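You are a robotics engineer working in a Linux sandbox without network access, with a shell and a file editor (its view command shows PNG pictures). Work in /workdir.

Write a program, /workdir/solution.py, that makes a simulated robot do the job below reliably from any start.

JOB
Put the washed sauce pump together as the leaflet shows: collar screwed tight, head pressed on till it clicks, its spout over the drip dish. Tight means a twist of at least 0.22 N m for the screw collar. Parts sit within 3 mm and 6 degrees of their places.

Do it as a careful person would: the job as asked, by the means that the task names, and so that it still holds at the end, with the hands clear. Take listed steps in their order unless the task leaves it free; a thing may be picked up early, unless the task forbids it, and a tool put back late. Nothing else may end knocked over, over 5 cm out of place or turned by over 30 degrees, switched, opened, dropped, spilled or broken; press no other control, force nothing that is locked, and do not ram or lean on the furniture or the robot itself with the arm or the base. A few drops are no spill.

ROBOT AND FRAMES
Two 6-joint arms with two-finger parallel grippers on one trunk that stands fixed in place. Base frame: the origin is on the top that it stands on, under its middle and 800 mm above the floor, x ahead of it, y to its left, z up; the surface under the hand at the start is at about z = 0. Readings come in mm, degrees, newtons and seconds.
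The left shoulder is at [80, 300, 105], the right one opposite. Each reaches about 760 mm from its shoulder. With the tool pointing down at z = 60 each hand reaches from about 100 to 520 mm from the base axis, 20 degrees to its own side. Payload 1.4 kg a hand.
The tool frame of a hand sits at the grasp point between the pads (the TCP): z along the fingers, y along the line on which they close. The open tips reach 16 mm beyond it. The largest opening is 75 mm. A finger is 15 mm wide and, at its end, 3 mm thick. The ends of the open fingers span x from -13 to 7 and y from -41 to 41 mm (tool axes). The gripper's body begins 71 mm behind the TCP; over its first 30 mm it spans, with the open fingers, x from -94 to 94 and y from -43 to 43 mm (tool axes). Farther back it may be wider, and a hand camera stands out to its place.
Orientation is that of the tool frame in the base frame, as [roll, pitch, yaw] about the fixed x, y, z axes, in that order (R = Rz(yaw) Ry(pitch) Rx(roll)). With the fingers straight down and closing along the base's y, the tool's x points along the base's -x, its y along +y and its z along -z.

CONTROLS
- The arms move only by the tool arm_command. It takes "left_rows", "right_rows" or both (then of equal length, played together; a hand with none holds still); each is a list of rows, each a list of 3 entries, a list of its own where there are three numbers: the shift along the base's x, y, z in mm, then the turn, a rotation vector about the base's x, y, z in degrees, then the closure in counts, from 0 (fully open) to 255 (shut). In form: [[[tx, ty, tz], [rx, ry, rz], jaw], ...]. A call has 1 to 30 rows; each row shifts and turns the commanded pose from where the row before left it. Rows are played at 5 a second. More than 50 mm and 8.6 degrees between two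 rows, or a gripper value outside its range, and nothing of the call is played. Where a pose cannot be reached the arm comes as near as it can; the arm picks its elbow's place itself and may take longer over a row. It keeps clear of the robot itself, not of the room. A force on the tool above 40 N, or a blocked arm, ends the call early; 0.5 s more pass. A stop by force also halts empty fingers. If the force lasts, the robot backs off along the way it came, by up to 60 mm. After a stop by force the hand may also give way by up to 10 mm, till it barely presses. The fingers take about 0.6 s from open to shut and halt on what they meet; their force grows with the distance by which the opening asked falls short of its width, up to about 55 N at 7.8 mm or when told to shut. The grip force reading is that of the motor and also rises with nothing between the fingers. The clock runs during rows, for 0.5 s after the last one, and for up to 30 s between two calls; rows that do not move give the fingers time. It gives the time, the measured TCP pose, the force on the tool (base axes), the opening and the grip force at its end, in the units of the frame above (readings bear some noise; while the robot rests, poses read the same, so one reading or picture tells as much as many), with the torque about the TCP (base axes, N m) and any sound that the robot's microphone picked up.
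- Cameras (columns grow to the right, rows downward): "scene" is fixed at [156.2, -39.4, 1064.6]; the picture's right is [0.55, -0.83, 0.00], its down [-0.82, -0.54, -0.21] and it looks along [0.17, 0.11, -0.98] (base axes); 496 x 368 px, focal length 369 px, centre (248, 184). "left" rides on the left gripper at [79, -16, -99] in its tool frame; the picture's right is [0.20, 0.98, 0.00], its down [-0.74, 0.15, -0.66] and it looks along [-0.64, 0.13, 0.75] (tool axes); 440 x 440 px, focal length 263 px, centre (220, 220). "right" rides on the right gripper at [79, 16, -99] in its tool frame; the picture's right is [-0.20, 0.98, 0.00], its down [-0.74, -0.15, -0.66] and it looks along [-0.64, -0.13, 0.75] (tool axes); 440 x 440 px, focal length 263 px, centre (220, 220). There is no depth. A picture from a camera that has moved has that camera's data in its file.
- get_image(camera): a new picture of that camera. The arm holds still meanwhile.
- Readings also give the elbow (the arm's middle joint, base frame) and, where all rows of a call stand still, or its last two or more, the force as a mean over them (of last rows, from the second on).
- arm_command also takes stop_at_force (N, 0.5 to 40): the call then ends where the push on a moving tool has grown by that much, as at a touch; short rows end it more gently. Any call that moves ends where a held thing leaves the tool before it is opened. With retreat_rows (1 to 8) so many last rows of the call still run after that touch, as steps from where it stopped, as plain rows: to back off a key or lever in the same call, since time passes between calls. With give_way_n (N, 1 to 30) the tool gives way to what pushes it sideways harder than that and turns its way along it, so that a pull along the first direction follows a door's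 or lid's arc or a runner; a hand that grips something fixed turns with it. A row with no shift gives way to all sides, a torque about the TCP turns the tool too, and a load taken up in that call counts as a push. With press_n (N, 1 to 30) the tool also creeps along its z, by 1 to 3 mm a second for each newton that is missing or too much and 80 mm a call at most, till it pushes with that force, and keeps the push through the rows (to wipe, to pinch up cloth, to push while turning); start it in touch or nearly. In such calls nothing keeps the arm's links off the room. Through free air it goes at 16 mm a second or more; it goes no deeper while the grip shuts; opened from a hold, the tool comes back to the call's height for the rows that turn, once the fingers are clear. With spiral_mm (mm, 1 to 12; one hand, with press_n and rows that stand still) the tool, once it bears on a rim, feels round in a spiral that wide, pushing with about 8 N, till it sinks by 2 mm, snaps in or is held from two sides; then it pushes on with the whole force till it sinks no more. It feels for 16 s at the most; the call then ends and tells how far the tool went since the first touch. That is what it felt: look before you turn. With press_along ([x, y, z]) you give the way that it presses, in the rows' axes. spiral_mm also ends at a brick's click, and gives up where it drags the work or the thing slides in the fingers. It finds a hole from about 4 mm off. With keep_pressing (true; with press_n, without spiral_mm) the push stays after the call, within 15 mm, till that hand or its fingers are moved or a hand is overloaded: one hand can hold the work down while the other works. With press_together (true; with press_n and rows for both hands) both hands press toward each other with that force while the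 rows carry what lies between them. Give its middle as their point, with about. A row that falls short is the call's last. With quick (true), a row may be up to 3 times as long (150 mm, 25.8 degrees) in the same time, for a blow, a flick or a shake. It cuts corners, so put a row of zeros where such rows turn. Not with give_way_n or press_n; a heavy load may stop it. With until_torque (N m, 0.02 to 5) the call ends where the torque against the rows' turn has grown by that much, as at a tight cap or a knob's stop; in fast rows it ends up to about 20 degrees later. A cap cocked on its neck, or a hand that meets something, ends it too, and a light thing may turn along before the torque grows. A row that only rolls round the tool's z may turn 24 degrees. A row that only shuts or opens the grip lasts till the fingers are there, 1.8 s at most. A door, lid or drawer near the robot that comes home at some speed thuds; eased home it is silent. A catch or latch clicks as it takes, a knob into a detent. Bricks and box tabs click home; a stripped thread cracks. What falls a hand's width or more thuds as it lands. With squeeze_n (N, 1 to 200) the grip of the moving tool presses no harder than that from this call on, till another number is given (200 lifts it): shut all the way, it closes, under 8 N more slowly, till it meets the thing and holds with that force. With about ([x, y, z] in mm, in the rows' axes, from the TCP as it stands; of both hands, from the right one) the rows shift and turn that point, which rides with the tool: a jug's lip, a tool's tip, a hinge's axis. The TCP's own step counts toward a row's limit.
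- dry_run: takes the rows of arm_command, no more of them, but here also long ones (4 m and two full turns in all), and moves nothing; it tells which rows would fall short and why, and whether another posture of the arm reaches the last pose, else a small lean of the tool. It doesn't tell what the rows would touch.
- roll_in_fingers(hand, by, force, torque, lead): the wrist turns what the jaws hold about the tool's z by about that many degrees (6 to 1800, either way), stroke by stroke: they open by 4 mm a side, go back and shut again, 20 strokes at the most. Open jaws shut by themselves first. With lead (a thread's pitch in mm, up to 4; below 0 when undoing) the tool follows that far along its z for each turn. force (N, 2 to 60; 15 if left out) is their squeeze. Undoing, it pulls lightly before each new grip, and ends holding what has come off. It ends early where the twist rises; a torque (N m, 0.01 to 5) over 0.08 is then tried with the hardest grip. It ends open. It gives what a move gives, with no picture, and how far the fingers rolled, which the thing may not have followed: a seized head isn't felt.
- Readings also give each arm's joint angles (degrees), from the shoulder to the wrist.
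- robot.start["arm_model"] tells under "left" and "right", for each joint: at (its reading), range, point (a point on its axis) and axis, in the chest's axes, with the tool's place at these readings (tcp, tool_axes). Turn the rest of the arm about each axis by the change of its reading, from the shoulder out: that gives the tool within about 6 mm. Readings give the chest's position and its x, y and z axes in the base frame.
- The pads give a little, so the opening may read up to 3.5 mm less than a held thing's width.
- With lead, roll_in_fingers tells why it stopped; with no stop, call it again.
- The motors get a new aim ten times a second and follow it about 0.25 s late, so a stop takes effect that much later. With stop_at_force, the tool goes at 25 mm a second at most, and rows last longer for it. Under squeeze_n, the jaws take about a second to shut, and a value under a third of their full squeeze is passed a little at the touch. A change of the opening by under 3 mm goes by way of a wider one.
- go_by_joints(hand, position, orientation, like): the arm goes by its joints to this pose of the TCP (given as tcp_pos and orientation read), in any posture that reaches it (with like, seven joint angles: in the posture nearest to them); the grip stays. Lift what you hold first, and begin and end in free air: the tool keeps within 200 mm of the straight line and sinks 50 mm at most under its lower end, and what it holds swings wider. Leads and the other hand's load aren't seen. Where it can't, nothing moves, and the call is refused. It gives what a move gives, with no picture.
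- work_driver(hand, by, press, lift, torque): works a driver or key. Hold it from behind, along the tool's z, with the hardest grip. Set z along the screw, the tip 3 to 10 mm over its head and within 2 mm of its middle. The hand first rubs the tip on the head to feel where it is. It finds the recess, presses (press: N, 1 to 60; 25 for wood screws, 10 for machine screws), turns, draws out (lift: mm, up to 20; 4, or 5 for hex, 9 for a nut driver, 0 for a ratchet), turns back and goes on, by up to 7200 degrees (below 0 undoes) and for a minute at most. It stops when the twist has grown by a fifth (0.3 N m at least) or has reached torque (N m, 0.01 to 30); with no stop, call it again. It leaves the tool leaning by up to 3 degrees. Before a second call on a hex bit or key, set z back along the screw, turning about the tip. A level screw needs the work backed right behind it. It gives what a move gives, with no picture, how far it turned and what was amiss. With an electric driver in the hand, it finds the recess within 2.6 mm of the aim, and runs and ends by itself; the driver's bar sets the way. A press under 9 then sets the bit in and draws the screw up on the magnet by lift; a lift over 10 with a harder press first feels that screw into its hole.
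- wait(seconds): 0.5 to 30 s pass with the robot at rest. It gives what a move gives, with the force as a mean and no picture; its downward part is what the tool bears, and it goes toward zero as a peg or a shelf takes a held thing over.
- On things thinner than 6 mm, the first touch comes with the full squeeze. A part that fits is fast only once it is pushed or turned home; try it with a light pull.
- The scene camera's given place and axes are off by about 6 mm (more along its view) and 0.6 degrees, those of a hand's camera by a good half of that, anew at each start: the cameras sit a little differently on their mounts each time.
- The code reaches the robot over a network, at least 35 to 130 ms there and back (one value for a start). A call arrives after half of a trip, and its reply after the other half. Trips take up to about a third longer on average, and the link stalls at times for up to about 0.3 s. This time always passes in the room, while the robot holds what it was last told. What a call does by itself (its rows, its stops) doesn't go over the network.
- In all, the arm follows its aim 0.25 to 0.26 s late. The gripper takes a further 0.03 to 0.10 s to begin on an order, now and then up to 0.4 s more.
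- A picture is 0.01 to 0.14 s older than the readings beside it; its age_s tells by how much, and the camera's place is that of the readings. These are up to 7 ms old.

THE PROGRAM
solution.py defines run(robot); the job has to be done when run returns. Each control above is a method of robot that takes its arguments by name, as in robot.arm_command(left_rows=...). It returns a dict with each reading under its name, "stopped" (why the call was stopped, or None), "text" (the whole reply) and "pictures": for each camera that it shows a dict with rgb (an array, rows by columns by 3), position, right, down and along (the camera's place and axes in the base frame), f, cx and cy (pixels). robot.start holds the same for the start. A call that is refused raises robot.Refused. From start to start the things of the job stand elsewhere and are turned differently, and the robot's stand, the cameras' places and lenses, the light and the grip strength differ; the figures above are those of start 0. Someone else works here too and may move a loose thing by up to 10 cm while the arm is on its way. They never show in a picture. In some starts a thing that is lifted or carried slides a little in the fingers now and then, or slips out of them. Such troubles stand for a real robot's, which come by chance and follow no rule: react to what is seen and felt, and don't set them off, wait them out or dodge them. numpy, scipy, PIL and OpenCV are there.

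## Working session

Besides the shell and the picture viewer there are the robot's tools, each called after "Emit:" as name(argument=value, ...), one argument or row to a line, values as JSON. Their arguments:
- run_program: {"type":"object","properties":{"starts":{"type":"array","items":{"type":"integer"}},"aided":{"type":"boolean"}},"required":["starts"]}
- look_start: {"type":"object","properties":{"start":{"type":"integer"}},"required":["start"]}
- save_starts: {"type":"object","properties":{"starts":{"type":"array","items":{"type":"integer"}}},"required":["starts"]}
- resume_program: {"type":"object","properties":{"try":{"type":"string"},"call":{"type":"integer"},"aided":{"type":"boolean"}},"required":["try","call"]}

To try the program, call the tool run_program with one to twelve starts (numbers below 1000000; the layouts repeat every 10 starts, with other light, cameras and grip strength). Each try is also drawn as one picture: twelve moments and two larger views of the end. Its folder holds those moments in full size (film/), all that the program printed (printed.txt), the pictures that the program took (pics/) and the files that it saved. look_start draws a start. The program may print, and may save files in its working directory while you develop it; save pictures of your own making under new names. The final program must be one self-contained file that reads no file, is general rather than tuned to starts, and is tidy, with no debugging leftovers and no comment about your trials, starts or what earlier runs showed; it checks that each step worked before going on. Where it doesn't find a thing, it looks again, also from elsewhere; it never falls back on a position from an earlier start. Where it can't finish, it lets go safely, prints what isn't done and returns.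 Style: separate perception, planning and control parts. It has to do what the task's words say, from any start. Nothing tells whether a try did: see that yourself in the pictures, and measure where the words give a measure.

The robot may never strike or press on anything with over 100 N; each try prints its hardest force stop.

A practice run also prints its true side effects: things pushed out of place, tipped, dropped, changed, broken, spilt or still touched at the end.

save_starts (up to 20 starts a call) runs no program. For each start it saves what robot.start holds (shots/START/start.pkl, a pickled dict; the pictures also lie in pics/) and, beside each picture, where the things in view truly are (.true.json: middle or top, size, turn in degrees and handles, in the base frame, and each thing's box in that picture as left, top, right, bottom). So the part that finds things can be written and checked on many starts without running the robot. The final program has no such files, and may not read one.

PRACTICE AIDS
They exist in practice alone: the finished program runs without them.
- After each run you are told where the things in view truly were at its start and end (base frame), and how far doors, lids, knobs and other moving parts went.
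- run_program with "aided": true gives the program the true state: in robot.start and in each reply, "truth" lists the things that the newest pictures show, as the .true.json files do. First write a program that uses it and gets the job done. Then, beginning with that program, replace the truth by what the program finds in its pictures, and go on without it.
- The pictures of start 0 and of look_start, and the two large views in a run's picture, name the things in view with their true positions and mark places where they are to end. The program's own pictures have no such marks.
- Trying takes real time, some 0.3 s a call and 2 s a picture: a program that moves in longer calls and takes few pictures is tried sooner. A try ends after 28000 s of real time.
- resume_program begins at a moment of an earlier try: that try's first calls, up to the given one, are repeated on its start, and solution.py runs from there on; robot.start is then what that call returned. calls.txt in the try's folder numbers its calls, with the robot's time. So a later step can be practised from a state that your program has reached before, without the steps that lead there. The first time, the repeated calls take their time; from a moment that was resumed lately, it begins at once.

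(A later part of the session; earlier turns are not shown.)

```bash
cd /workdir/dev; cat src/10_base.py src/20_shapes.py
```

```text
"""Puts the sauce pump together: dish, lid, barrel, ball, spring, piston, collar, head.

Lengths are in mm and angles in radians, unless a name or a comment says degrees.
"""
import copy
from contextlib import suppress
from dataclasses import dataclass
from functools import cached_property, lru_cache

import cv2
import numpy as np
from scipy.sparse.csgraph import dijkstra
from scipy.spatial import ConvexHull
from scipy.spatial.distance import cdist
from scipy.spatial.transform import Rotation

cv2.setNumThreads(1)
rad, norm = np.radians, np.linalg.norm
UP = np.array([0.0, 0.0, 1.0])
HANDS = ("left", "right")


class Trouble(Exception):
    """A step did not work out."""


# =====================================================================================
# Geometry
# =====================================================================================

def spin(axis, angle):
    """Rotation matrices about the x (0), y (1) or z (2) axis."""
    angle = np.asarray(angle, float)
    i, j = (axis + 1) % 3, (axis + 2) % 3
    R = np.zeros(angle.shape + (3, 3))
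    R[..., axis, axis] = 1
    R[..., i, i] = R[..., j, j] = np.cos(angle)
    R[..., j, i] = np.sin(angle)
    R[..., i, j] = -R[..., j, i]
    return R


def exp(vector):
    return Rotation.from_rotvec(vector).as_matrix()


def log(R):
    return Rotation.from_matrix(R).as_rotvec()


def unit(v):
    return v / np.maximum(norm(v, axis=-1, keepdims=True), 1e-9)


def skew(v):
    return np.array([[0, -v[2], v[1]], [v[2], 0, -v[0]], [-v[1], v[0], 0]])


def wrap(angle, period=2 * np.pi):
    return (angle + period / 2) % period - period / 2


def swing(a, b):
    """The shortest rotation that takes direction a to direction b."""
    axis = np.cross(a, b)
    return exp(unit(axis) * np.arctan2(norm(axis), a @ b))


class Pose:
    """A rigid motion, or an array of them."""

    def __init__(self, p=(0, 0, 0), R=np.eye(3)):
        self.p, self.R = np.asarray(p, float), np.asarray(R, float)

    def __matmul__(self, other):
        return Pose(self.p + (self.R @ other.p[..., None])[..., 0], self.R @ other.R)

    def __getitem__(self, i):
        return Pose(self.p[i], self.R[i])

    def __call__(self, points):
        points = np.asarray(points, float)
        return points @ np.swapaxes(self.R, -1, -2) + (self.p[..., None, :] if points.ndim > 1 else self.p)

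    def local(self, points):
        return (points - self.p) @ self.R

    def inv(self):
        back = np.swapaxes(self.R, -1, -2)
        return Pose(-(back @ self.p[..., None])[..., 0], back)

    def moved(self, shift):
        return Pose(self.p + shift, self.R)

    def nudged(self, twist):
        return Pose(self.p + twist[:3], exp(twist[3:]) @ self.R)

    def twist_from(self, other):
        return np.r_[self.p - other.p, log(self.R @ other.R.T)]

    @property
    def axis(self):
        return self.R[..., 2]

    @property
    def yaw(self):
        return np.arctan2(self.R[1, 0], self.R[0, 0])


def standing(x, y, z, yaw=0.0):
    return Pose((x, y, z), spin(2, yaw))


def carry_twist(arm):
    """Turns a twist about one point into the same twist about a point `arm` away."""
    A = np.eye(6)
    A[:3, 3:] = -skew(arm)
    return A


def spread(shift, turn_degrees):
    """Covariance of a pose, from standard deviations along and about the axes."""
    return np.diag(np.r_[np.ones(3) * shift, np.ones(3) * rad(turn_degrees)] ** 2)


# =====================================================================================
# The arms: joints count from an upright upper arm, right-handed about z, y, y, y, z, x
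# =====================================================================================

ARM_BASE = {"left": np.array([60.0, 300, 105]), "right": np.array([60.0, -300, 105])}
JOINT_AXES = (2, 1, 1, 1, 2, 0)
LINKS = np.array([[20, 0, 0], [0, 0, 264], [245, 0, 60], [74, 0, 0], [0, 0, 0], [166.25, 0, -44]])
JOINT_LOW = rad([-148, -88, -66, -88, -88, -118])
JOINT_HIGH = rad([148, 118, 85, 88, 88, 118])
FULL_OPENING = 75.0


def camera_mount(hand):
    side = 1 if hand == "left" else -1
    right, along = unit(np.array([[0.203 * side, 0.979, 0], [-0.642, 0.133 * side, 0.755]]))
    down = unit(np.cross(along, right))
    return Pose((79, -16 * side, -99), np.c_[np.cross(down, along), down, along])


MOUNT = {hand: camera_mount(hand) for hand in HANDS}


def chain(hand, q, links=LINKS):
    """The joints' points and axes, and the pose of the tool."""
    q = np.asarray(q)
    p, R = np.broadcast_to(ARM_BASE[hand], q.shape[:-1] + (3,)), np.eye(3)
    points, axes = [], []
    for j, axis in enumerate(JOINT_AXES):
        R = R @ spin(axis, q[..., j])
        points.append(p)
        axes.append(R[..., axis])
        p = p + R @ links[j]
    return np.stack(points, -2), np.stack(axes, -2), Pose(p, R @ spin(1, np.pi / 2))


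def forward(hand, q):
    return chain(hand, q)[2]


def inverse(hand, tool):
    """Joint angles for tool poses, and their room to the nearest limit (below 0: out of reach)."""
    wrist = tool.p - tool.R @ np.array([-LINKS[5, 2], 0, LINKS[5, 0]]) - ARM_BASE[hand]
    turn = np.arctan2(wrist[..., 1], wrist[..., 0])
    M = spin(2, -turn) @ tool.R @ spin(1, -np.pi / 2)
    pitch = np.arctan2(-M[..., 2, 0], M[..., 0, 0])
    out = np.hypot(wrist[..., 0], wrist[..., 1]) - LINKS[0, 0] - LINKS[3, 0] * np.cos(pitch)
    up = wrist[..., 2] + LINKS[3, 0] * np.sin(pitch)
    upper, fore = LINKS[1, 2], norm(LINKS[2])
    bend = np.arccos(np.clip((out ** 2 + up ** 2 - upper ** 2 - fore ** 2) / (2 * upper * fore), -1, 1))
    shoulder = np.arctan2(out, up) - np.arctan2(fore * np.sin(bend), upper + fore * np.cos(bend))
    elbow = bend - np.arctan2(LINKS[2, 0], LINKS[2, 2])
    q = np.stack([turn, shoulder, elbow, pitch - shoulder - elbow, np.arcsin(np.clip(M[..., 1, 0], -1, 1)),
                  np.arctan2(-M[..., 1, 2], M[..., 1, 1])], -1)
    return q, np.minimum(q - JOINT_LOW, JOINT_HIGH - q).min(-1)


def wrist_reach(hand, q):
    """How far the wrist stands out from the arm's upright axis. Near 0, a small move may swing the whole arm."""
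    wrist = chain(hand, q)[0][..., 4, :] - ARM_BASE[hand]
    return wrist[..., 0] * np.cos(q[..., 0]) + wrist[..., 1] * np.sin(q[..., 0])


def gravity_torques(points, axes, tool):
    """What the arm's own weight asks of each joint, in N m."""
    centres = np.array([(points[1] + points[2]) / 2, (points[2] + points[3]) / 2, (points[3] + points[4]) / 2,
                        points[4], points[4] + 75 * tool.axis])
    weights = np.array([14.4, 9.6, 4.6, 3.9, 6.9])
    moments = [weights[max(j - 1, 0):] @ (centres[max(j - 1, 0):] - points[j]) for j in range(6)]
    return (np.cross(moments, -UP) * axes).sum(1) / 1000


def tool_axes(heading, lean):
    """Fingers down, the camera behind them as seen along `heading`; a lean below 0 lowers the camera."""
    return spin(2, heading) @ spin(1, np.pi + np.asarray(lean))


def read_joints(reply, hand):
    """Joint angles from the tool's pose, which is read more finely than they are."""
    R = Rotation.from_euler("xyz", reply[hand + "_orientation"], degrees=True).as_matrix()
    return inverse(hand, Pose(reply[hand + "_tcp_pos"], R))[0]



# =====================================================================================
# Models of the things: edges that show in pictures, and solids that hide and collide
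# =====================================================================================

class Block:
    """The convex solid around some corners."""

    def __init__(self, corners):
        planes = np.unique(ConvexHull(corners).equations.round(6), axis=0)
        self.normals, self.offsets = planes[:, :3], planes[:, 3]
        corners = np.array(corners, float)
        self.cloud = np.unique((corners[:, None] + corners).reshape(-1, 3) / 2, axis=0)

    def distance(self, points):
        return (points @ self.normals.T + self.offsets).max(-1)

    def crossing(self, points, rays, margin):
        """Where rays from the points enter and leave the solid, in ray lengths."""
        rate = rays @ self.normals.T
        rate = np.where(np.abs(rate) < 1e-9, 1e-9, rate)
        t = (margin - points @ self.normals.T - self.offsets) / rate
        return np.where(rate < 0, t, -np.inf).max(-1), np.where(rate > 0, t, np.inf).min(-1)


class Drum:
    """An upright cylinder."""

    def __init__(self, radius, low, high, at):
        self.radius, self.low, self.high, self.at = radius, low, high, np.asarray(at, float)
        rim = radius * spin(2, rad(np.arange(0, 360, 30)))[:, :, 0] + (*at, 0)
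        self.cloud = np.vstack([rim + z * UP for z in np.linspace(low, high, 2 + int((high - low) / 30))])

    def distance(self, points):
        side = norm(points[..., :2] - self.at, axis=-1) - self.radius
        end = np.maximum(self.low - points[..., 2], points[..., 2] - self.high)
        return np.where((side > 0) & (end > 0), np.hypot(side, end), np.maximum(side, end))

    def crossing(self, points, rays, margin):
        rays = np.where(np.abs(rays) < 1e-9, 1e-9, rays)
        out = points[:, :2] - self.at
        a, b = (rays[:, :2] ** 2).sum(1), (out * rays[:, :2]).sum(1)
        root = np.sqrt(np.maximum(b * b - a * ((out ** 2).sum(1) - (self.radius + margin) ** 2), 0))
        ends = (np.array([[self.low - margin], [self.high + margin]]) - points[:, 2]) / rays[:, 2]
        return np.maximum((-b - root) / a, ends.min(0)), np.minimum((root - b) / a, ends.max(0))


class Shape:
    """A thing in its own frame, whose origin is the middle of its underside.

    An edge is its points, its directions, and whether the picture is brighter to its left.
    """

    def __init__(self):
        self.edges, self.tubes, self.domes, self.wires, self.solids = [], [], [], [], []

    def line(self, a, b, step=3.0, bright_left=False):
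        a, b = np.array(a, float), np.array(b, float)
        count = max(2, round(norm(b - a) / step))
        self.edges.append((a + np.outer((np.arange(count) + 0.5) / count, b - a), np.tile(unit(b - a), (count, 1)),
                           bright_left))
        return self

    def rectangle(self, width, depth, z, at=(0, 0), trim=0.0, step=4.0, bright=None):
        """`bright` may name the side, "inside" or "outside", that is the brighter."""
        corners = [np.array([at[0] + x * width / 2, at[1] + y * depth / 2, z])
                   for x, y in ((1, 1), (-1, 1), (-1, -1), (1, -1))][::-1 if bright == "outside" else 1]
        for a, b in zip(corners, corners[1:] + corners[:1]):
            self.line(a + trim * unit(b - a), b - trim * unit(b - a), step, bright is not None)
        return self

    def ring(self, radius, z, at=(0, 0)):
        turns = spin(2, np.linspace(0, 2 * np.pi, int(np.clip(2.4 * radius, 16, 48)), endpoint=False))
        self.edges.append((radius * turns[:, :, 0] + (*at, z), turns[:, :, 1], False))
        return self

    def tube(self, a, b, radius, flare=0.0, bright=False):
        """`flare` is what the radius gains per mm."""
        self.tubes.append((np.array(a, float), np.array(b, float), radius, flare, bright))
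        return self

    def wire(self, path, radius):
        self.wires.append((path, unit(np.gradient(path, axis=0)), radius))
        return self

    def dome(self, z, radius, half_height):
        self.domes.append((z * UP, np.array([radius, radius, half_height])))
        return self

    def box(self, width, depth, low, high, at=(0, 0), chamfer=0.0):
        self.solids.append(Block([(at[0] + x * (width / 2 - cut), at[1] + y * (depth / 2 - chamfer + cut), z)
                                  for x in (1, -1) for y in (1, -1) for z in (low, high) for cut in {0, chamfer}]))
        return self

    def drum(self, radius, low, high, at=(0, 0)):
        self.solids.append(Drum(radius, low, high, at))
        return self

    def column(self, radius, low, high):
        return self.drum(radius, low, high).tube(low * UP, high * UP, radius)

    def pipe(self, a, b, radius):
        across = 0.65 * radius * np.array([(1, 1, 0), (1, -1, 0), (-1, 1, 0), (-1, -1, 0)])
        across = across @ swing(UP, unit(np.subtract(b, a))).T
        self.solids.append(Block(np.vstack([a + across, b + across])))
        return self.tube(a, b, radius)

    def outline(self, eye):
        """Points on the edges as seen from `eye`, their directions, their edges, and which are bright to the left."""
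        edges = [(points, tangents, bright and unit(eye - points[0])[2] > 0.5) for points, tangents, bright in self.edges]
        for a, b, radius, flare, bright in self.tubes:
            along, count = unit(b - a), max(2, int(norm(b - a) * np.hypot(1, flare) / 2.5))
            out = eye - a - along * ((eye - a) @ along)
            near = (radius + flare * (eye - a) @ along) / norm(out)
            way = (np.arange(count)[:, None] + 0.5) / count * norm(b - a)
            for s in (1, -1) * int(abs(near) < 1):
                side = near * unit(out) + s * np.sqrt(1 - near ** 2) * np.cross(along, unit(out))
                edges.append((a + way * along + (radius + flare * way) * side,
                              np.tile(s * unit(along + flare * side), (count, 1)), bright))
        for path, along, radius in self.wires:
            edges += [(path + s * radius * unit(np.cross(along, eye - path)), along, False) for s in (1, -1)]
        for centre, radii in self.domes:
            out = (eye - centre) / radii
            near = min(1 / norm(out), 0.999)
            turns = swing(UP, unit(out)) @ spin(2, np.linspace(0, 2 * np.pi, int(16 + radii[0]), endpoint=False))
            edges.append((centre + radii * (near * unit(out) + np.sqrt(1 - near ** 2) * turns[:, :, 0]),
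                          unit(radii * turns[:, :, 1]), False))
        points, tangents, bright = zip(*edges)
        owner = np.repeat(np.arange(len(edges)), list(map(len, points)))
        return np.vstack(points), np.vstack(tangents), owner, np.array(bright)[owner]

    def hides(self, points, eye, margin):
        hidden = np.zeros(len(points), bool)
        for solid in self.solids:
            enter, leave = solid.crossing(points, eye - points, margin)
            hidden |= (leave > np.maximum(enter, 0)) & (enter < 1)
        return hidden

    def distance(self, points):
        return np.min([solid.distance(points) for solid in self.solids], 0)

    @cached_property
    def cloud(self):
        return np.vstack([solid.cloud for solid in self.solids])

    @cached_property
    def middle(self):
        return (self.cloud.min(0) + self.cloud.max(0)) / 2

    @cached_property
    def extent(self):
        return norm(self.cloud - self.middle, axis=1).max()


CLOTH_Z, BOARD_Z, BOARD_SIZE, HEAD_PEG = 48.0, 54.0, 250.0, (-98, -22, 16)
PAN_AT, PAN_TOP, POCKET_AT, PLATE_TOP = (0, 32.0), 100.0, (0, -52.4), 14.5
LABEL = np.array([(-40.2, -14, 42.3), (40.2, -14, 42.3), (40.2, -14, 80), (-40.2, -14, 80)])
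LID_PLATE, NECK_TOP = 12.7, 29.0
BARREL_LENGTH, FLANGE, STEM_TOP = 88.0, 3.0, 74.5


def plate_shape():
    shape = Shape().box(BOARD_SIZE, BOARD_SIZE, 0, 6)
    return shape.rectangle(BOARD_SIZE, BOARD_SIZE, 6, step=7).rectangle(BOARD_SIZE, BOARD_SIZE, 0, step=9)


def board_shape():
    shape = plate_shape()
    shape.rectangle(41, 41, 36, (92, 85)).ring(14.2, 36, (92, 85)).box(41, 41, 6, 36, (92, 85))
    shape.drum(6, 6, 12, (35, -25)).drum(7, 6, 9, (90, -25)).box(8, 22, 6, 20, (-60, -22))
    return shape.drum(11, 6, 15, HEAD_PEG[:2]).drum(4, 15, 24, HEAD_PEG[:2])


def stand_shape():
    shape = Shape().rectangle(111.7, 92, PAN_TOP, PAN_AT, 4, bright="inside")
    shape.rectangle(103.9, 84.2, PAN_TOP, PAN_AT, 2, bright="outside")
    shape.box(111.7, 92, 0, PAN_TOP, PAN_AT, 4).box(124, 167, 0, PLATE_TOP)
    shape.rectangle(124, 167, PLATE_TOP, trim=8, step=6).rectangle(72, 50, PLATE_TOP, POCKET_AT, 3)
    for a, b in zip(LABEL, np.roll(LABEL, 1, 0)):
        shape.line(a, b)
    for x in (-51.85, 51.85):
        for y in (PAN_AT[1] - 42, PAN_AT[1] + 42):
            shape.tube((x, y, PLATE_TOP), (x, y, PAN_TOP), 4)
    return shape


def coil_shape(phase):
    """The spring's wire, which shows from near by."""
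    windings = np.linspace(0, 7, 130)
    heights = np.interp(windings, (0, 1, 6, 7), (0.8, 2.5, 37.5, 39.2))
    return Shape().wire(8.4 * spin(2, phase + 2 * np.pi * windings)[:, :, 0] + np.outer(heights, UP), 0.85)


def dish_shape():
    shape = Shape().box(62, 42, 0, 17.5)
    for s in (1, -1):
        shape.tube((-26, 23.1 * s, 20), (26, 23.1 * s, 20), 1.15, bright=True)
        shape.tube((33 * s, -16, 20), (33 * s, 16, 20), 1.15, bright=True)
    return shape


BOARD_PLATE = plate_shape()
SHAPES = {
    "board": board_shape(),
    "stand": stand_shape(),
    "dish": dish_shape(),
    "lid": Shape().rectangle(116, 96, LID_PLATE).box(116, 96, LID_PLATE - 3, LID_PLATE).box(102, 82, 0, LID_PLATE)
    .ring(19.4, NECK_TOP).ring(13.8, NECK_TOP).column(19.4, LID_PLATE, NECK_TOP),
    "barrel": Shape().ring(18.65, BARREL_LENGTH).ring(10.15, BARREL_LENGTH)
    .drum(18.65, BARREL_LENGTH - FLANGE, BARREL_LENGTH).drum(12, 0, 8).column(13.65, 8, BARREL_LENGTH - FLANGE),
    "ball": Shape().dome(7, 6.75, 6.75).drum(4.9, 2.1, 11.9),
    "spring": Shape().ring(9.3, 39).ring(9.3, 1).column(9.3, 0, 39),
    "piston": Shape().ring(4.7, STEM_TOP).column(5, 13, STEM_TOP).column(9.5, 0, 13).ring(9.5, 13).ring(9.5, 0),
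    "collar": Shape().ring(26.15, 19.6).ring(5.7, 19.6).ring(26.15, 0).column(26.15, 0, 19.6),
    "head": Shape().dome(27, 19.6, 7).drum(17, 24.5, 29.5).column(12.4, 1, 21).ring(12.4, 1)
    .pipe((0, -14, 19.3), (0, -66, 19.3), 4.8).pipe((0, -71, 16.5), (0, -82.5, 5), 4.8),
}

CLOSE_UPS = {"spring": [coil_shape(phase) for phase in rad(np.arange(0, 360, 30))]}
LYING = {name: Pose((-length / 2, 0, height), spin(1, rad(90 - slope))) for name, length, height, slope in
         (("barrel", 88, 13.4, 3.4), ("spring", 40, 9.2, 0), ("piston", 75, 10.3, -4.1))}


def finger_outline(gap):
    """The edges of both fingers, in the tool's frame."""
    corners = np.array([(-53, 1.7, -42), (-10.4, 0, 13.7), (7.3, 0, 18.6), (6.3, 2.9, 14.6), (7.3, 6.7, -11.5),
                        (8.4, 23.5, -55)]) + (0, gap / 2, 0)
    shape = Shape()
    for side in (1, -1):
        ends = corners[0 if gap > 40 else 2:] * (1, side, 1)
        for a, b in zip(ends, ends[1:]):
            shape.line(a + 0.15 * (b - a), a + 0.85 * (b - a), 2.0)
    return shape


@lru_cache(maxsize=None)
def gripper_shape(gap):
    """The bulk of the gripper and its camera, in the tool's frame."""
    shape = Shape().box(110, gap + 50, -100, -56, (-40, 0)).drum(36, -210, -100, (-44, 0))
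    levels = [(18, 5, 7.3, 1), (14, -10.4, 7.3, 3), (-11.5, -30, 7.5, 6.7), (-56, -63, 8.4, 23.5)]
    for side in (1, -1):
        for piece in (levels[:3], levels[2:]):
            shape.solids.append(Block([(x, side * (gap / 2 + y), z) for z, far, near, thick in piece
                                       for x in (far, near) for y in (0, thick)]))
    return shape
```

```bash
cd /workdir/dev; cat src/30_picture.py src/40_belief.py
```

```text
# =====================================================================================
# Perception: edges in pictures
# =====================================================================================

PACKING = np.float32(200)


def packed(image):
    """The image in half the memory."""
    return np.round(image * PACKING).astype(np.int16)


def sample(image, pixels):
    """The values of an image, packed or not, at pixel positions of shape (a, b, 2)."""
    values = cv2.remap(image, np.ascontiguousarray(pixels, np.float32), None, cv2.INTER_LINEAR)
    return values / PACKING if image.dtype == np.int16 else values


def doubled(normals):
    """Directions with their angle doubled, so that both senses of an edge count the same."""
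    return np.stack([normals[..., 0] ** 2 - normals[..., 1] ** 2, 2 * normals[..., 0] * normals[..., 1]], -1)


def signature(normals, bright_left):
    """What a picture's field of edges holds where an edge with these normals lies."""
    sided = 0.5 * bright_left[:, None]
    return np.hstack([(1 - sided) * doubled(normals), -sided * normals]).astype(np.float32)


def blueness(rgb):
    """About 0.4 on the board, 0 on anything grey and below -0.4 on red, whatever the colour cast."""
    red, green, blue = cv2.GaussianBlur(rgb.astype(np.float32), (0, 0), 0.7).transpose(2, 0, 1)
    tint = (green + blue - 2 * red) / (green + blue + 30)
    return tint - np.median(tint[np.abs(tint) < 0.18])


@dataclass
class Shot:
    """A picture as it came, with the arms' readings at the time."""
    camera: str
    data: dict
    joints: dict
    gaps: dict

    def picture(self):
        return Picture(self.camera, self.data, self.data["rgb"])

    def board_picture(self):
        """A picture in which nothing shows but the board's blue."""
        blue = np.clip(blueness(self.data["rgb"]) / 0.14 - 1, 0, 1)
        return Picture(self.camera, self.data, np.dstack([60 + 120 * blue] * 3))


class Picture:
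    """A camera's picture, with what is needed to find edges in it."""

    def __init__(self, camera, data, rgb):
        self.camera, self.rgb, self.f = camera, rgb, data["f"]
        self.centre = np.array([data["cx"], data["cy"]]) - 0.5
        vivid = np.clip(3 * rgb.astype(np.float32) - 2 * rgb.mean(-1, np.float32, keepdims=True), 0, 400)
        tone = cv2.GaussianBlur((vivid / 255) ** 0.6 * 255, (0, 0), 0.7)
        gx, gy = (cv2.Sobel(tone, cv2.CV_32F, *d, scale=1 / 8) for d in ((1, 0), (0, 1)))
        xx, yy, xy = (gx ** 2).mean(-1), (gy ** 2).mean(-1), (gx * gy).mean(-1)
        strength = np.sqrt((xx + yy + np.hypot(xx - yy, 2 * xy)) / 2)
        self.faint = float(np.clip(2.2 * np.percentile(strength, 20), 1.2, 4.0))
        angle = np.arctan2(2 * xy, xx - yy) / 2
        across = np.dstack([np.cos(angle), np.sin(angle)])
        grid = np.indices(strength.shape, np.float32)[::-1].transpose(1, 2, 0)
        crest = (strength >= sample(strength, grid + across)) & (strength > sample(strength, grid - across))
        weight = crest * strength ** 2 / (strength ** 2 + (1.6 * self.faint) ** 2)
        brighter = across * np.sign(across[..., 0] * gx.sum(-1) + across[..., 1] * gy.sum(-1))[..., None]
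        self.gx, self.gy = packed(gx), packed(gy)
        self.crests = packed(np.dstack([doubled(across), brighter]) * weight[..., None])

    def likeness(self, look):
        """How much each pixel has of one of the looks that tell the things apart, from 0 to 1."""
        blue, grey = blueness(self.rgb), self.rgb.mean(-1, np.float32)
        light, plain = grey / np.percentile(grey, 95), np.clip(2 - np.abs(blue) / 0.13, 0, 1)
        glint = cv2.morphologyEx(light, cv2.MORPH_TOPHAT, np.ones((5, 5), np.uint8))
        return {"plain": plain, "red": np.clip(-blue / 0.25 - 1, 0, 1),
                "dark": plain * np.clip(3 - light / 0.2, 0, 1), "white": plain * np.clip(light / 0.2 - 2, 0, 1),
                "glinting": np.clip(cv2.GaussianBlur(glint * plain, (0, 0), 1.8) / 0.07, 0, 1)}[look]

    @lru_cache(maxsize=6)
    def field(self, blur):
        """Thin edges, as doubled directions and as directions to their brighter side, smeared to peak at about 1."""
        return cv2.GaussianBlur(self.crests * np.float32(2.4 * blur / PACKING), (0, 0), blur)

    def project(self, local):
        """Pixels of points in the camera's frame."""
        return local[..., :2] / np.maximum(local[..., 2:], 1) * self.f + self.centre

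    def inside(self, local, border=3):
        height, width = self.rgb.shape[:2]
        pixels = self.project(local)
        return (local[..., 2] > 25) & (pixels > border).all(-1) & (pixels < (width - border, height - border)).all(-1)

    def normals(self, local, tangents):
        along = unit(self.project(local + 0.1 * tangents) - self.project(local))
        return np.stack([-along[..., 1], along[..., 0]], -1)

    def nearest_edges(self, pixels, normals, bright_left, reach):
        """How far along each normal the best edge lies, and whether there is one."""
        steps = np.arange(-reach - 0.5, reach + 0.6, 0.5)
        track = pixels[:, None] + normals[:, None] * steps[:, None]
        gx, gy = sample(self.gx, track), sample(self.gy, track)
        nx, ny = normals[:, :1, None], normals[:, 1:, None]
        rise = gx * nx + gy * ny
        across, along = np.sqrt((rise ** 2).mean(-1)), np.sqrt(((gy * nx - gx * ny) ** 2).mean(-1))
        before, here, after = across[:, :-2], across[:, 1:-1], across[:, 2:]
        peak = (here >= before) & (here > after) & (here > self.faint) & (here > 1.8 * along[:, 1:-1])
        peak &= ~bright_left[:, None] | (rise[:, 1:-1].sum(-1) < 0)
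        merit = peak * np.sqrt(np.minimum(here, 12)) * np.exp(-0.5 * (steps[1:-1] / (0.6 * reach)) ** 2)
        best = np.arange(len(pixels)), merit.argmax(1)
        bend = np.minimum(before[best] - 2 * here[best] + after[best], -1e-6)
        found = merit[best] > 0
        return found * (steps[1:-1][best[1]] + 0.25 * (before[best] - after[best]) / bend), found


@dataclass
class Match:
    """How a thing lies in a picture, as a twist from where it was expected."""
    twist: np.ndarray
    information: np.ndarray
    pull: np.ndarray
    support: float
    pinned: float
    count: int

    def surpasses(self, support):
        """Whether more of the outline fits than chance would add to that share."""
        return self.support > support + 1.5 / self.count ** 0.8


class Outline:
    """The edge points of a thing that a camera should see. Twists turn them about `pivot`, else about its origin."""

    def __init__(self, picture, camera, shape, pose, blockers, pivot=None):
        self.picture, self.camera, self.pivot = picture, camera, pose.p if pivot is None else pivot
        eye = pose.local(camera.p)
        points, tangents, edge, bright_left = shape.outline(eye)
        local = camera.local(pose(points))
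        way = np.cumsum(np.minimum(norm(np.diff(picture.project(local), axis=0, prepend=0), axis=1), 1.5))
        seen = (np.diff(way // 1.5, prepend=-1) > 0) & picture.inside(local) & ~shape.hides(points, eye, -0.4)
        for other, at, margin in blockers:
            if seen.any():
                seen[seen] = ~other.hides(at.local(pose(points[seen])), at.local(camera.p), margin)
        self.points, self.tangents = pose(points[seen]) - self.pivot, tangents[seen] @ pose.R.T
        self.edge, self.bright_left = edge[seen], bright_left[seen]

    def __len__(self):
        return len(self.points)

    def place(self, twist):
        """Pixels, normals and depths, and how the pixels move with a further twist."""
        pose = Pose(self.pivot).nudged(twist)
        arm = self.points @ pose.R.T
        local = self.camera.local(arm + pose.p)
        normals = self.picture.normals(local, self.tangents @ pose.R.T @ self.camera.R)
        depth = np.maximum(local[:, 2], 1)
        slope = np.concatenate([np.broadcast_to(np.eye(2), (len(arm), 2, 2)),
                                -local[:, :2, None] / depth[:, None, None]], 2)
        slope = slope @ self.camera.R.T * (self.picture.f / depth)[:, None, None]
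        motion = np.concatenate([slope, np.cross(arm[:, None], slope)], 2)
        return self.picture.project(local), normals, depth, motion

    def edges(self, twist, reach):
        """For each point: its normal, how it moves along it, how far off the picture's edge is, and its weight."""
        pixels, normals, depth, motion = self.place(twist)
        offset, found = self.picture.nearest_edges(pixels, normals, self.bright_left, reach)
        sharing = np.minimum(np.bincount(self.edge)[self.edge], 14)
        trust = found / (0.5 ** 2 + sharing * (0.2 ** 2 + (0.15 * self.picture.f / depth) ** 2))
        return normals, np.einsum("ni,nij->nj", normals, motion), offset, trust


def search_twist(outlines, root):
    """The twist, within a spread of root @ root.T, that lays the outlines best on their pictures' edges."""
    stride = max(1, sum(map(len, outlines)) // (70 + 40 * len(outlines)))
    placed = [[values[::stride] for values in outline.place(np.zeros(6))] for outline in outlines]
    across = np.vstack([np.einsum("ni,nij->nj", normals, motion) for _, normals, _, motion in placed]) @ root
    _, sizes, modes = np.linalg.svd(across / np.sqrt(len(across)), full_matrices=False)
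    modes, sizes = root @ modes[sizes > 0.5].T, sizes[sizes > 0.5]
    if not len(sizes):
        return np.zeros(6)
    random, count = np.random.default_rng(0), int(np.clip(12 * np.prod(np.maximum(sizes, 1)), 200, 4000))
    guesses = np.vstack([0 * sizes, 1.3 * random.standard_normal((count, len(sizes)))])
    for blur, keep, step in ((2.5, 24, 1.5), (1.5, 10, 0.7), (0.9, 1, 0)):
        merit = -0.008 * (guesses ** 2).sum(1)
        for outline, (pixels, normals, _, motion) in zip(outlines, placed):
            moved = pixels[:, None] + (motion @ modes @ guesses.T).transpose(0, 2, 1)
            wanted = signature(normals, outline.bright_left[::stride])
            merit += np.einsum("nkc,nc->k", sample(outline.picture.field(blur), moved), wanted) / len(across)
        best = guesses[np.argsort(-merit)[:keep]]
        jitter = random.standard_normal((25 * keep, len(sizes))) * np.minimum(step / sizes, 0.7)
        guesses = np.vstack([best, np.repeat(best, 25, 0) + jitter])
    return modes @ best[0]


def fit_outlines(outlines, covariance, tolerance=0.9):
    """Lays one thing's outlines on their pictures' edges, given the spread of where the thing may be."""
    values, vectors = np.linalg.eigh(covariance)
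    root = vectors * np.sqrt(np.maximum(values, 1e-12))
    twist = search_twist(outlines, root)
    for reach in (3.0, 2.0, 1.5 * tolerance / 0.9):
        normals, J, offset, trust = map(np.concatenate, zip(*(outline.edges(twist, reach) for outline in outlines)))
        wanted = offset + J @ twist
        for _ in range(3):
            weight = trust / (1 + ((wanted - J @ twist) / (0.35 * reach)) ** 2)
            information, pull = J.T @ (J * weight[:, None]), J.T @ (weight * wanted)
            twist = root @ np.linalg.solve(np.eye(6) + root.T @ information @ root, root.T @ pull)
    good = (trust > 0) & (np.abs(wanted - J @ twist) < tolerance)
    return Match(twist, information, pull, good.mean(), np.linalg.eigvalsh(normals[good].T @ normals[good])[0], len(good))


# =====================================================================================
# Perception: one Kalman filter for the arms' errors, the cameras and the things
# =====================================================================================

OFFSET, SAG, WANDER, BASE, TIP = (slice(6 * i, 6 * i + 6) for i in range(5))
WANDER_SIZE = rad([0.15, 0.12, 0.12, 0.15, 0.15, 0.15])
ARM_DOUBT = np.r_[rad([1.6] * 6), rad([0.01, 0.15, 0.2, 0.5, 0.5, 0.5]), WANDER_SIZE,
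                  [2.0] * 3, rad([0.2] * 3), [0.7] * 3, rad([0.2] * 3)]


class Belief:
    """A tree of frames with their joint uncertainty. A hand's frame is its true tool pose."""

    def __init__(self, joints, scene_camera):
        self.joints, self.gaps = dict(joints), dict.fromkeys(HANDS, FULL_OPENING)
        self.value, self.slot, self.parent, self.P = {}, {}, {}, np.zeros((0, 0))
        for hand in HANDS:
            self.put(hand, np.zeros(len(ARM_DOUBT)), np.diag(ARM_DOUBT ** 2))
            self.put(hand + " camera", MOUNT[hand], spread(2.7, 0.3), hand)
        self.put("scene camera", scene_camera, spread((6, 6, 10), 0.65))

    def put(self, name, value, covariance, parent=None):
        """Sets a frame anew, relative to its parent."""
        if name not in self.slot:
            self.slot[name] = slice(len(self.P), len(self.P) + len(covariance))
            self.P = np.pad(self.P, (0, len(covariance)))
        slot = self.slot[name]
        self.P[slot], self.P[:, slot] = 0, 0
        self.P[slot, slot] = covariance
        self.value[name], self.parent[name] = value, parent

    def drop(self, name):
        self.value.pop(name, None)

    def things(self):
        return [name for name in SHAPES if name in self.value and self.root(name) in self.value]

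    def root(self, name):
        """The hand that carries a frame, else the thing that it rests on in the end."""
        return name if self.parent[name] is None else self.root(self.parent[name])

    def tool(self, hand, q):
        """The true tool pose at these readings, and how it depends on the arm's errors."""
        errors = self.value[hand]
        load = gravity_torques(*chain(hand, q))
        points, axes, tool = chain(hand, q + errors[OFFSET] + errors[SAG] * load + errors[WANDER])
        by_joint = np.vstack([np.cross(axes, tool.p - points).T, axes.T])
        J = np.hstack([by_joint, by_joint * load, by_joint, carry_twist(tool.p - ARM_BASE[hand]),
                       np.kron(np.eye(2), tool.R)])
        return tool.nudged(J[:, BASE] @ errors[BASE] + J[:, TIP] @ errors[TIP]), J

    def frame(self, name):
        """A frame's pose, and its twist for a change of the state."""
        if name is None:
            return Pose(), np.zeros((6, len(self.P)))
        above, J = self.frame(self.parent[name])
        if name in HANDS:
            pose, J[:, self.slot[name]] = self.tool(name, self.joints[name])
            return pose, J
        pose = above @ self.value[name]
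        J = carry_twist(pose.p - above.p) @ J
        J[:, self.slot[name]] += np.kron(np.eye(2), above.R)
        return pose, J

    def pose(self, name):
        return self.frame(name)[0]

    def relative(self, name, other):
        """Both poses, and the twist of the first against the second for a change of the state."""
        (pose, J), (base, J_base) = self.frame(name), self.frame(other)
        return pose, base, J - carry_twist(pose.p - base.p) @ J_base

    def doubt(self, name, other, point=(0, 0, 0)):
        """The covariance of a point of one frame against another frame."""
        pose, _, J = self.relative(name, other)
        J = carry_twist(pose.R @ point) @ J
        return J @ self.P @ J.T

    def readings_for(self, hand, tool):
        """The joint readings at which the tool truly has this pose."""
        q = inverse(hand, tool)[0]
        for _ in range(4):
            q = inverse(hand, forward(hand, q).nudged(tool.twist_from(self.tool(hand, q)[0])))[0]
        return q

    def learn(self, J, information, pull):
        PJ = self.P @ J.T
        gain = PJ @ np.linalg.inv(np.eye(len(J)) + information @ J @ PJ)
        change = gain @ pull
        self.P -= gain @ information @ PJ.T
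        self.P = (self.P + self.P.T) / 2
        for name, value in self.value.items():
            step = change[self.slot[name]]
            self.value[name] = value.nudged(step) if isinstance(value, Pose) else value + step

    def measure(self, J, errors, deviations):
        weights = 1 / np.asarray(deviations, float) ** 2
        self.learn(np.atleast_2d(J), np.diag(weights), weights * errors)

    def loosen(self, name, covariance, point=(0, 0, 0)):
        """Allows for a thing having moved about one of its points."""
        A = carry_twist(-self.value[name].R @ point)
        self.P[self.slot[name], self.slot[name]] += A @ covariance @ A.T

    def attach(self, name, parent):
        """From now on the frame moves with that parent."""
        pose, above, J = self.relative(name, parent)
        F = np.eye(len(self.P))
        F[self.slot[name]] = np.kron(np.eye(2), above.R.T) @ J
        self.P = F @ self.P @ F.T
        self.value[name], self.parent[name] = above.inv() @ pose, parent

    def arm_moved(self, hand, q):
        """New readings: the part of the joints' error that wanders fades with the way gone."""
        way = np.abs(q - self.joints[hand])
        kept = np.exp(-way.max() / rad(60) - np.minimum(way / rad(6), 0.25))
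        slots = np.arange(len(self.P))[self.slot[hand]][WANDER]
        self.value[hand][WANDER] *= kept
        self.P[slots] *= kept[:, None]
        self.P[:, slots] *= kept
        self.P[slots, slots] += (1 - kept ** 2) * WANDER_SIZE ** 2
        self.joints[hand] = q

    def read(self, joints, gaps):
        for hand in HANDS:
            self.arm_moved(hand, joints[hand])
        self.gaps = dict(gaps)

    def blockers(self, camera, but=None):
        """All that can hide something from a camera, each with a margin for its doubt."""
        found = [(SHAPES[name], self.pose(name), -0.4) for name in self.things() if name != but]
        for hand in HANDS:
            found.append((gripper_shape(round(self.gaps[hand])), self.pose(hand), 1.0 if hand == camera else 5.0))
            if hand != camera:
                found += [(LINK_SHAPE, pose, 0.0) for pose in link_poses(hand, self.joints[hand])]
        return found

    def see_fingers(self, picture):
        hand = picture.camera
        tool, camera, J = self.relative(hand, hand + " camera")
        held = [(SHAPES[name], self.pose(name), 1.5) for name in self.things() if self.root(name) == hand]
        outline = Outline(picture, camera, finger_outline(self.gaps[hand]), tool, held)
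        if len(outline) > 20:
            match = fit_outlines([outline], J @ self.P @ J.T)
            if match.support > 0.6:
                self.learn(J, match.information / 2, match.pull / 2)

    def see_board_roughly(self, picture):
        """Updates loosely from a picture of the board's blue alone. Gives the number of edge points that fit."""
        pose, camera, J = self.relative("board", picture.camera + " camera")
        outline = Outline(picture, camera, BOARD_PLATE, pose, self.blockers(picture.camera, "board"))
        if len(outline) < 40:
            return 0
        match = fit_outlines([outline], J @ self.P @ J.T, 1.5)
        if match.support < 0.3 or match.pinned < 6:
            return 0
        self.learn(J, match.information / 20, match.pull / 20)
        return match.support * match.count

    def matches(self, picture, names, *doubts):
        """How the things, moved as one with the first, fit the picture under each of the state's covariances.

        Gives nothing if too little of them is in view.
        """
        pose, camera, J = self.relative(names[0], picture.camera + " camera")
        shown = [name for name in names if picture.inside(camera.local(self.pose(name)(SHAPES[name].middle)), -150)]
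        outlines = [Outline(picture, camera, SHAPES[name], self.pose(name), self.blockers(picture.camera, name), pose.p)
                    for name in shown]
        if sum(map(len, outlines)) < 12:
            return []
        choices = [[outline for outline in outlines if len(outline)]]
        if names[0] in CLOSE_UPS and norm(pose.p - camera.p) < 200:
            blockers = self.blockers(picture.camera, names[0])
            choices = [[Outline(picture, camera, shape, pose, blockers)] for shape in CLOSE_UPS[names[0]]]
        return [max((fit_outlines(outlines, J @ P @ J.T) for outlines in choices), key=lambda match: match.support)
                for P in doubts]

    def follow(self, picture, name, upset):
        """Takes it that a thing has been upset, with all that rests on it, if the picture clearly speaks for that."""
        upset_belief = copy.deepcopy(self)
        upset_belief.loosen(name, *upset)
        names = [name] + [thing for thing in self.things() if thing != name and self.root(thing) == name]
        with suppress(ValueError):
            match, rival = self.matches(picture, names, self.P, upset_belief.P)
            if rival.surpasses(max(match.support + 0.1, 0.6)) and rival.pinned > 2.5:
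                self.P = upset_belief.P
                self.learn(self.relative(name, picture.camera + " camera")[2], rival.information / 4, rival.pull / 4)

    def see(self, picture, name):
        """Updates from how a thing lies in the picture, near where it is thought to be.

        Gives the match, False if the thing is not there, and None if too little of it is in view to tell.
        """
        for match in self.matches(picture, [name], self.P):
            if not match.surpasses(0.5):
                return False
            if match.pinned > 2.5:
                self.learn(self.relative(name, picture.camera + " camera")[2], match.information, match.pull)
                return match
        return None

    def look(self, picture, upsets=None):
        """Updates from a picture, the big things first. `upsets` tells how some of them may have been moved."""
        for name, upset in (upsets or {}).items():
            self.follow(picture, name, upset)
        return {name: self.see(picture, name) for name in sorted(self.things(), key=lambda name: -SHAPES[name].extent)}


LINK_SHAPE = Shape().drum(48, -30, 280)


def link_poses(hand, q):
    """Frames along the upper arm and the forearm."""
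    points = chain(hand, q)[0]
    return [Pose(a, swing(UP, unit(b - a))) for a, b in ((points[1], points[2]), (points[2], points[4]))]
```

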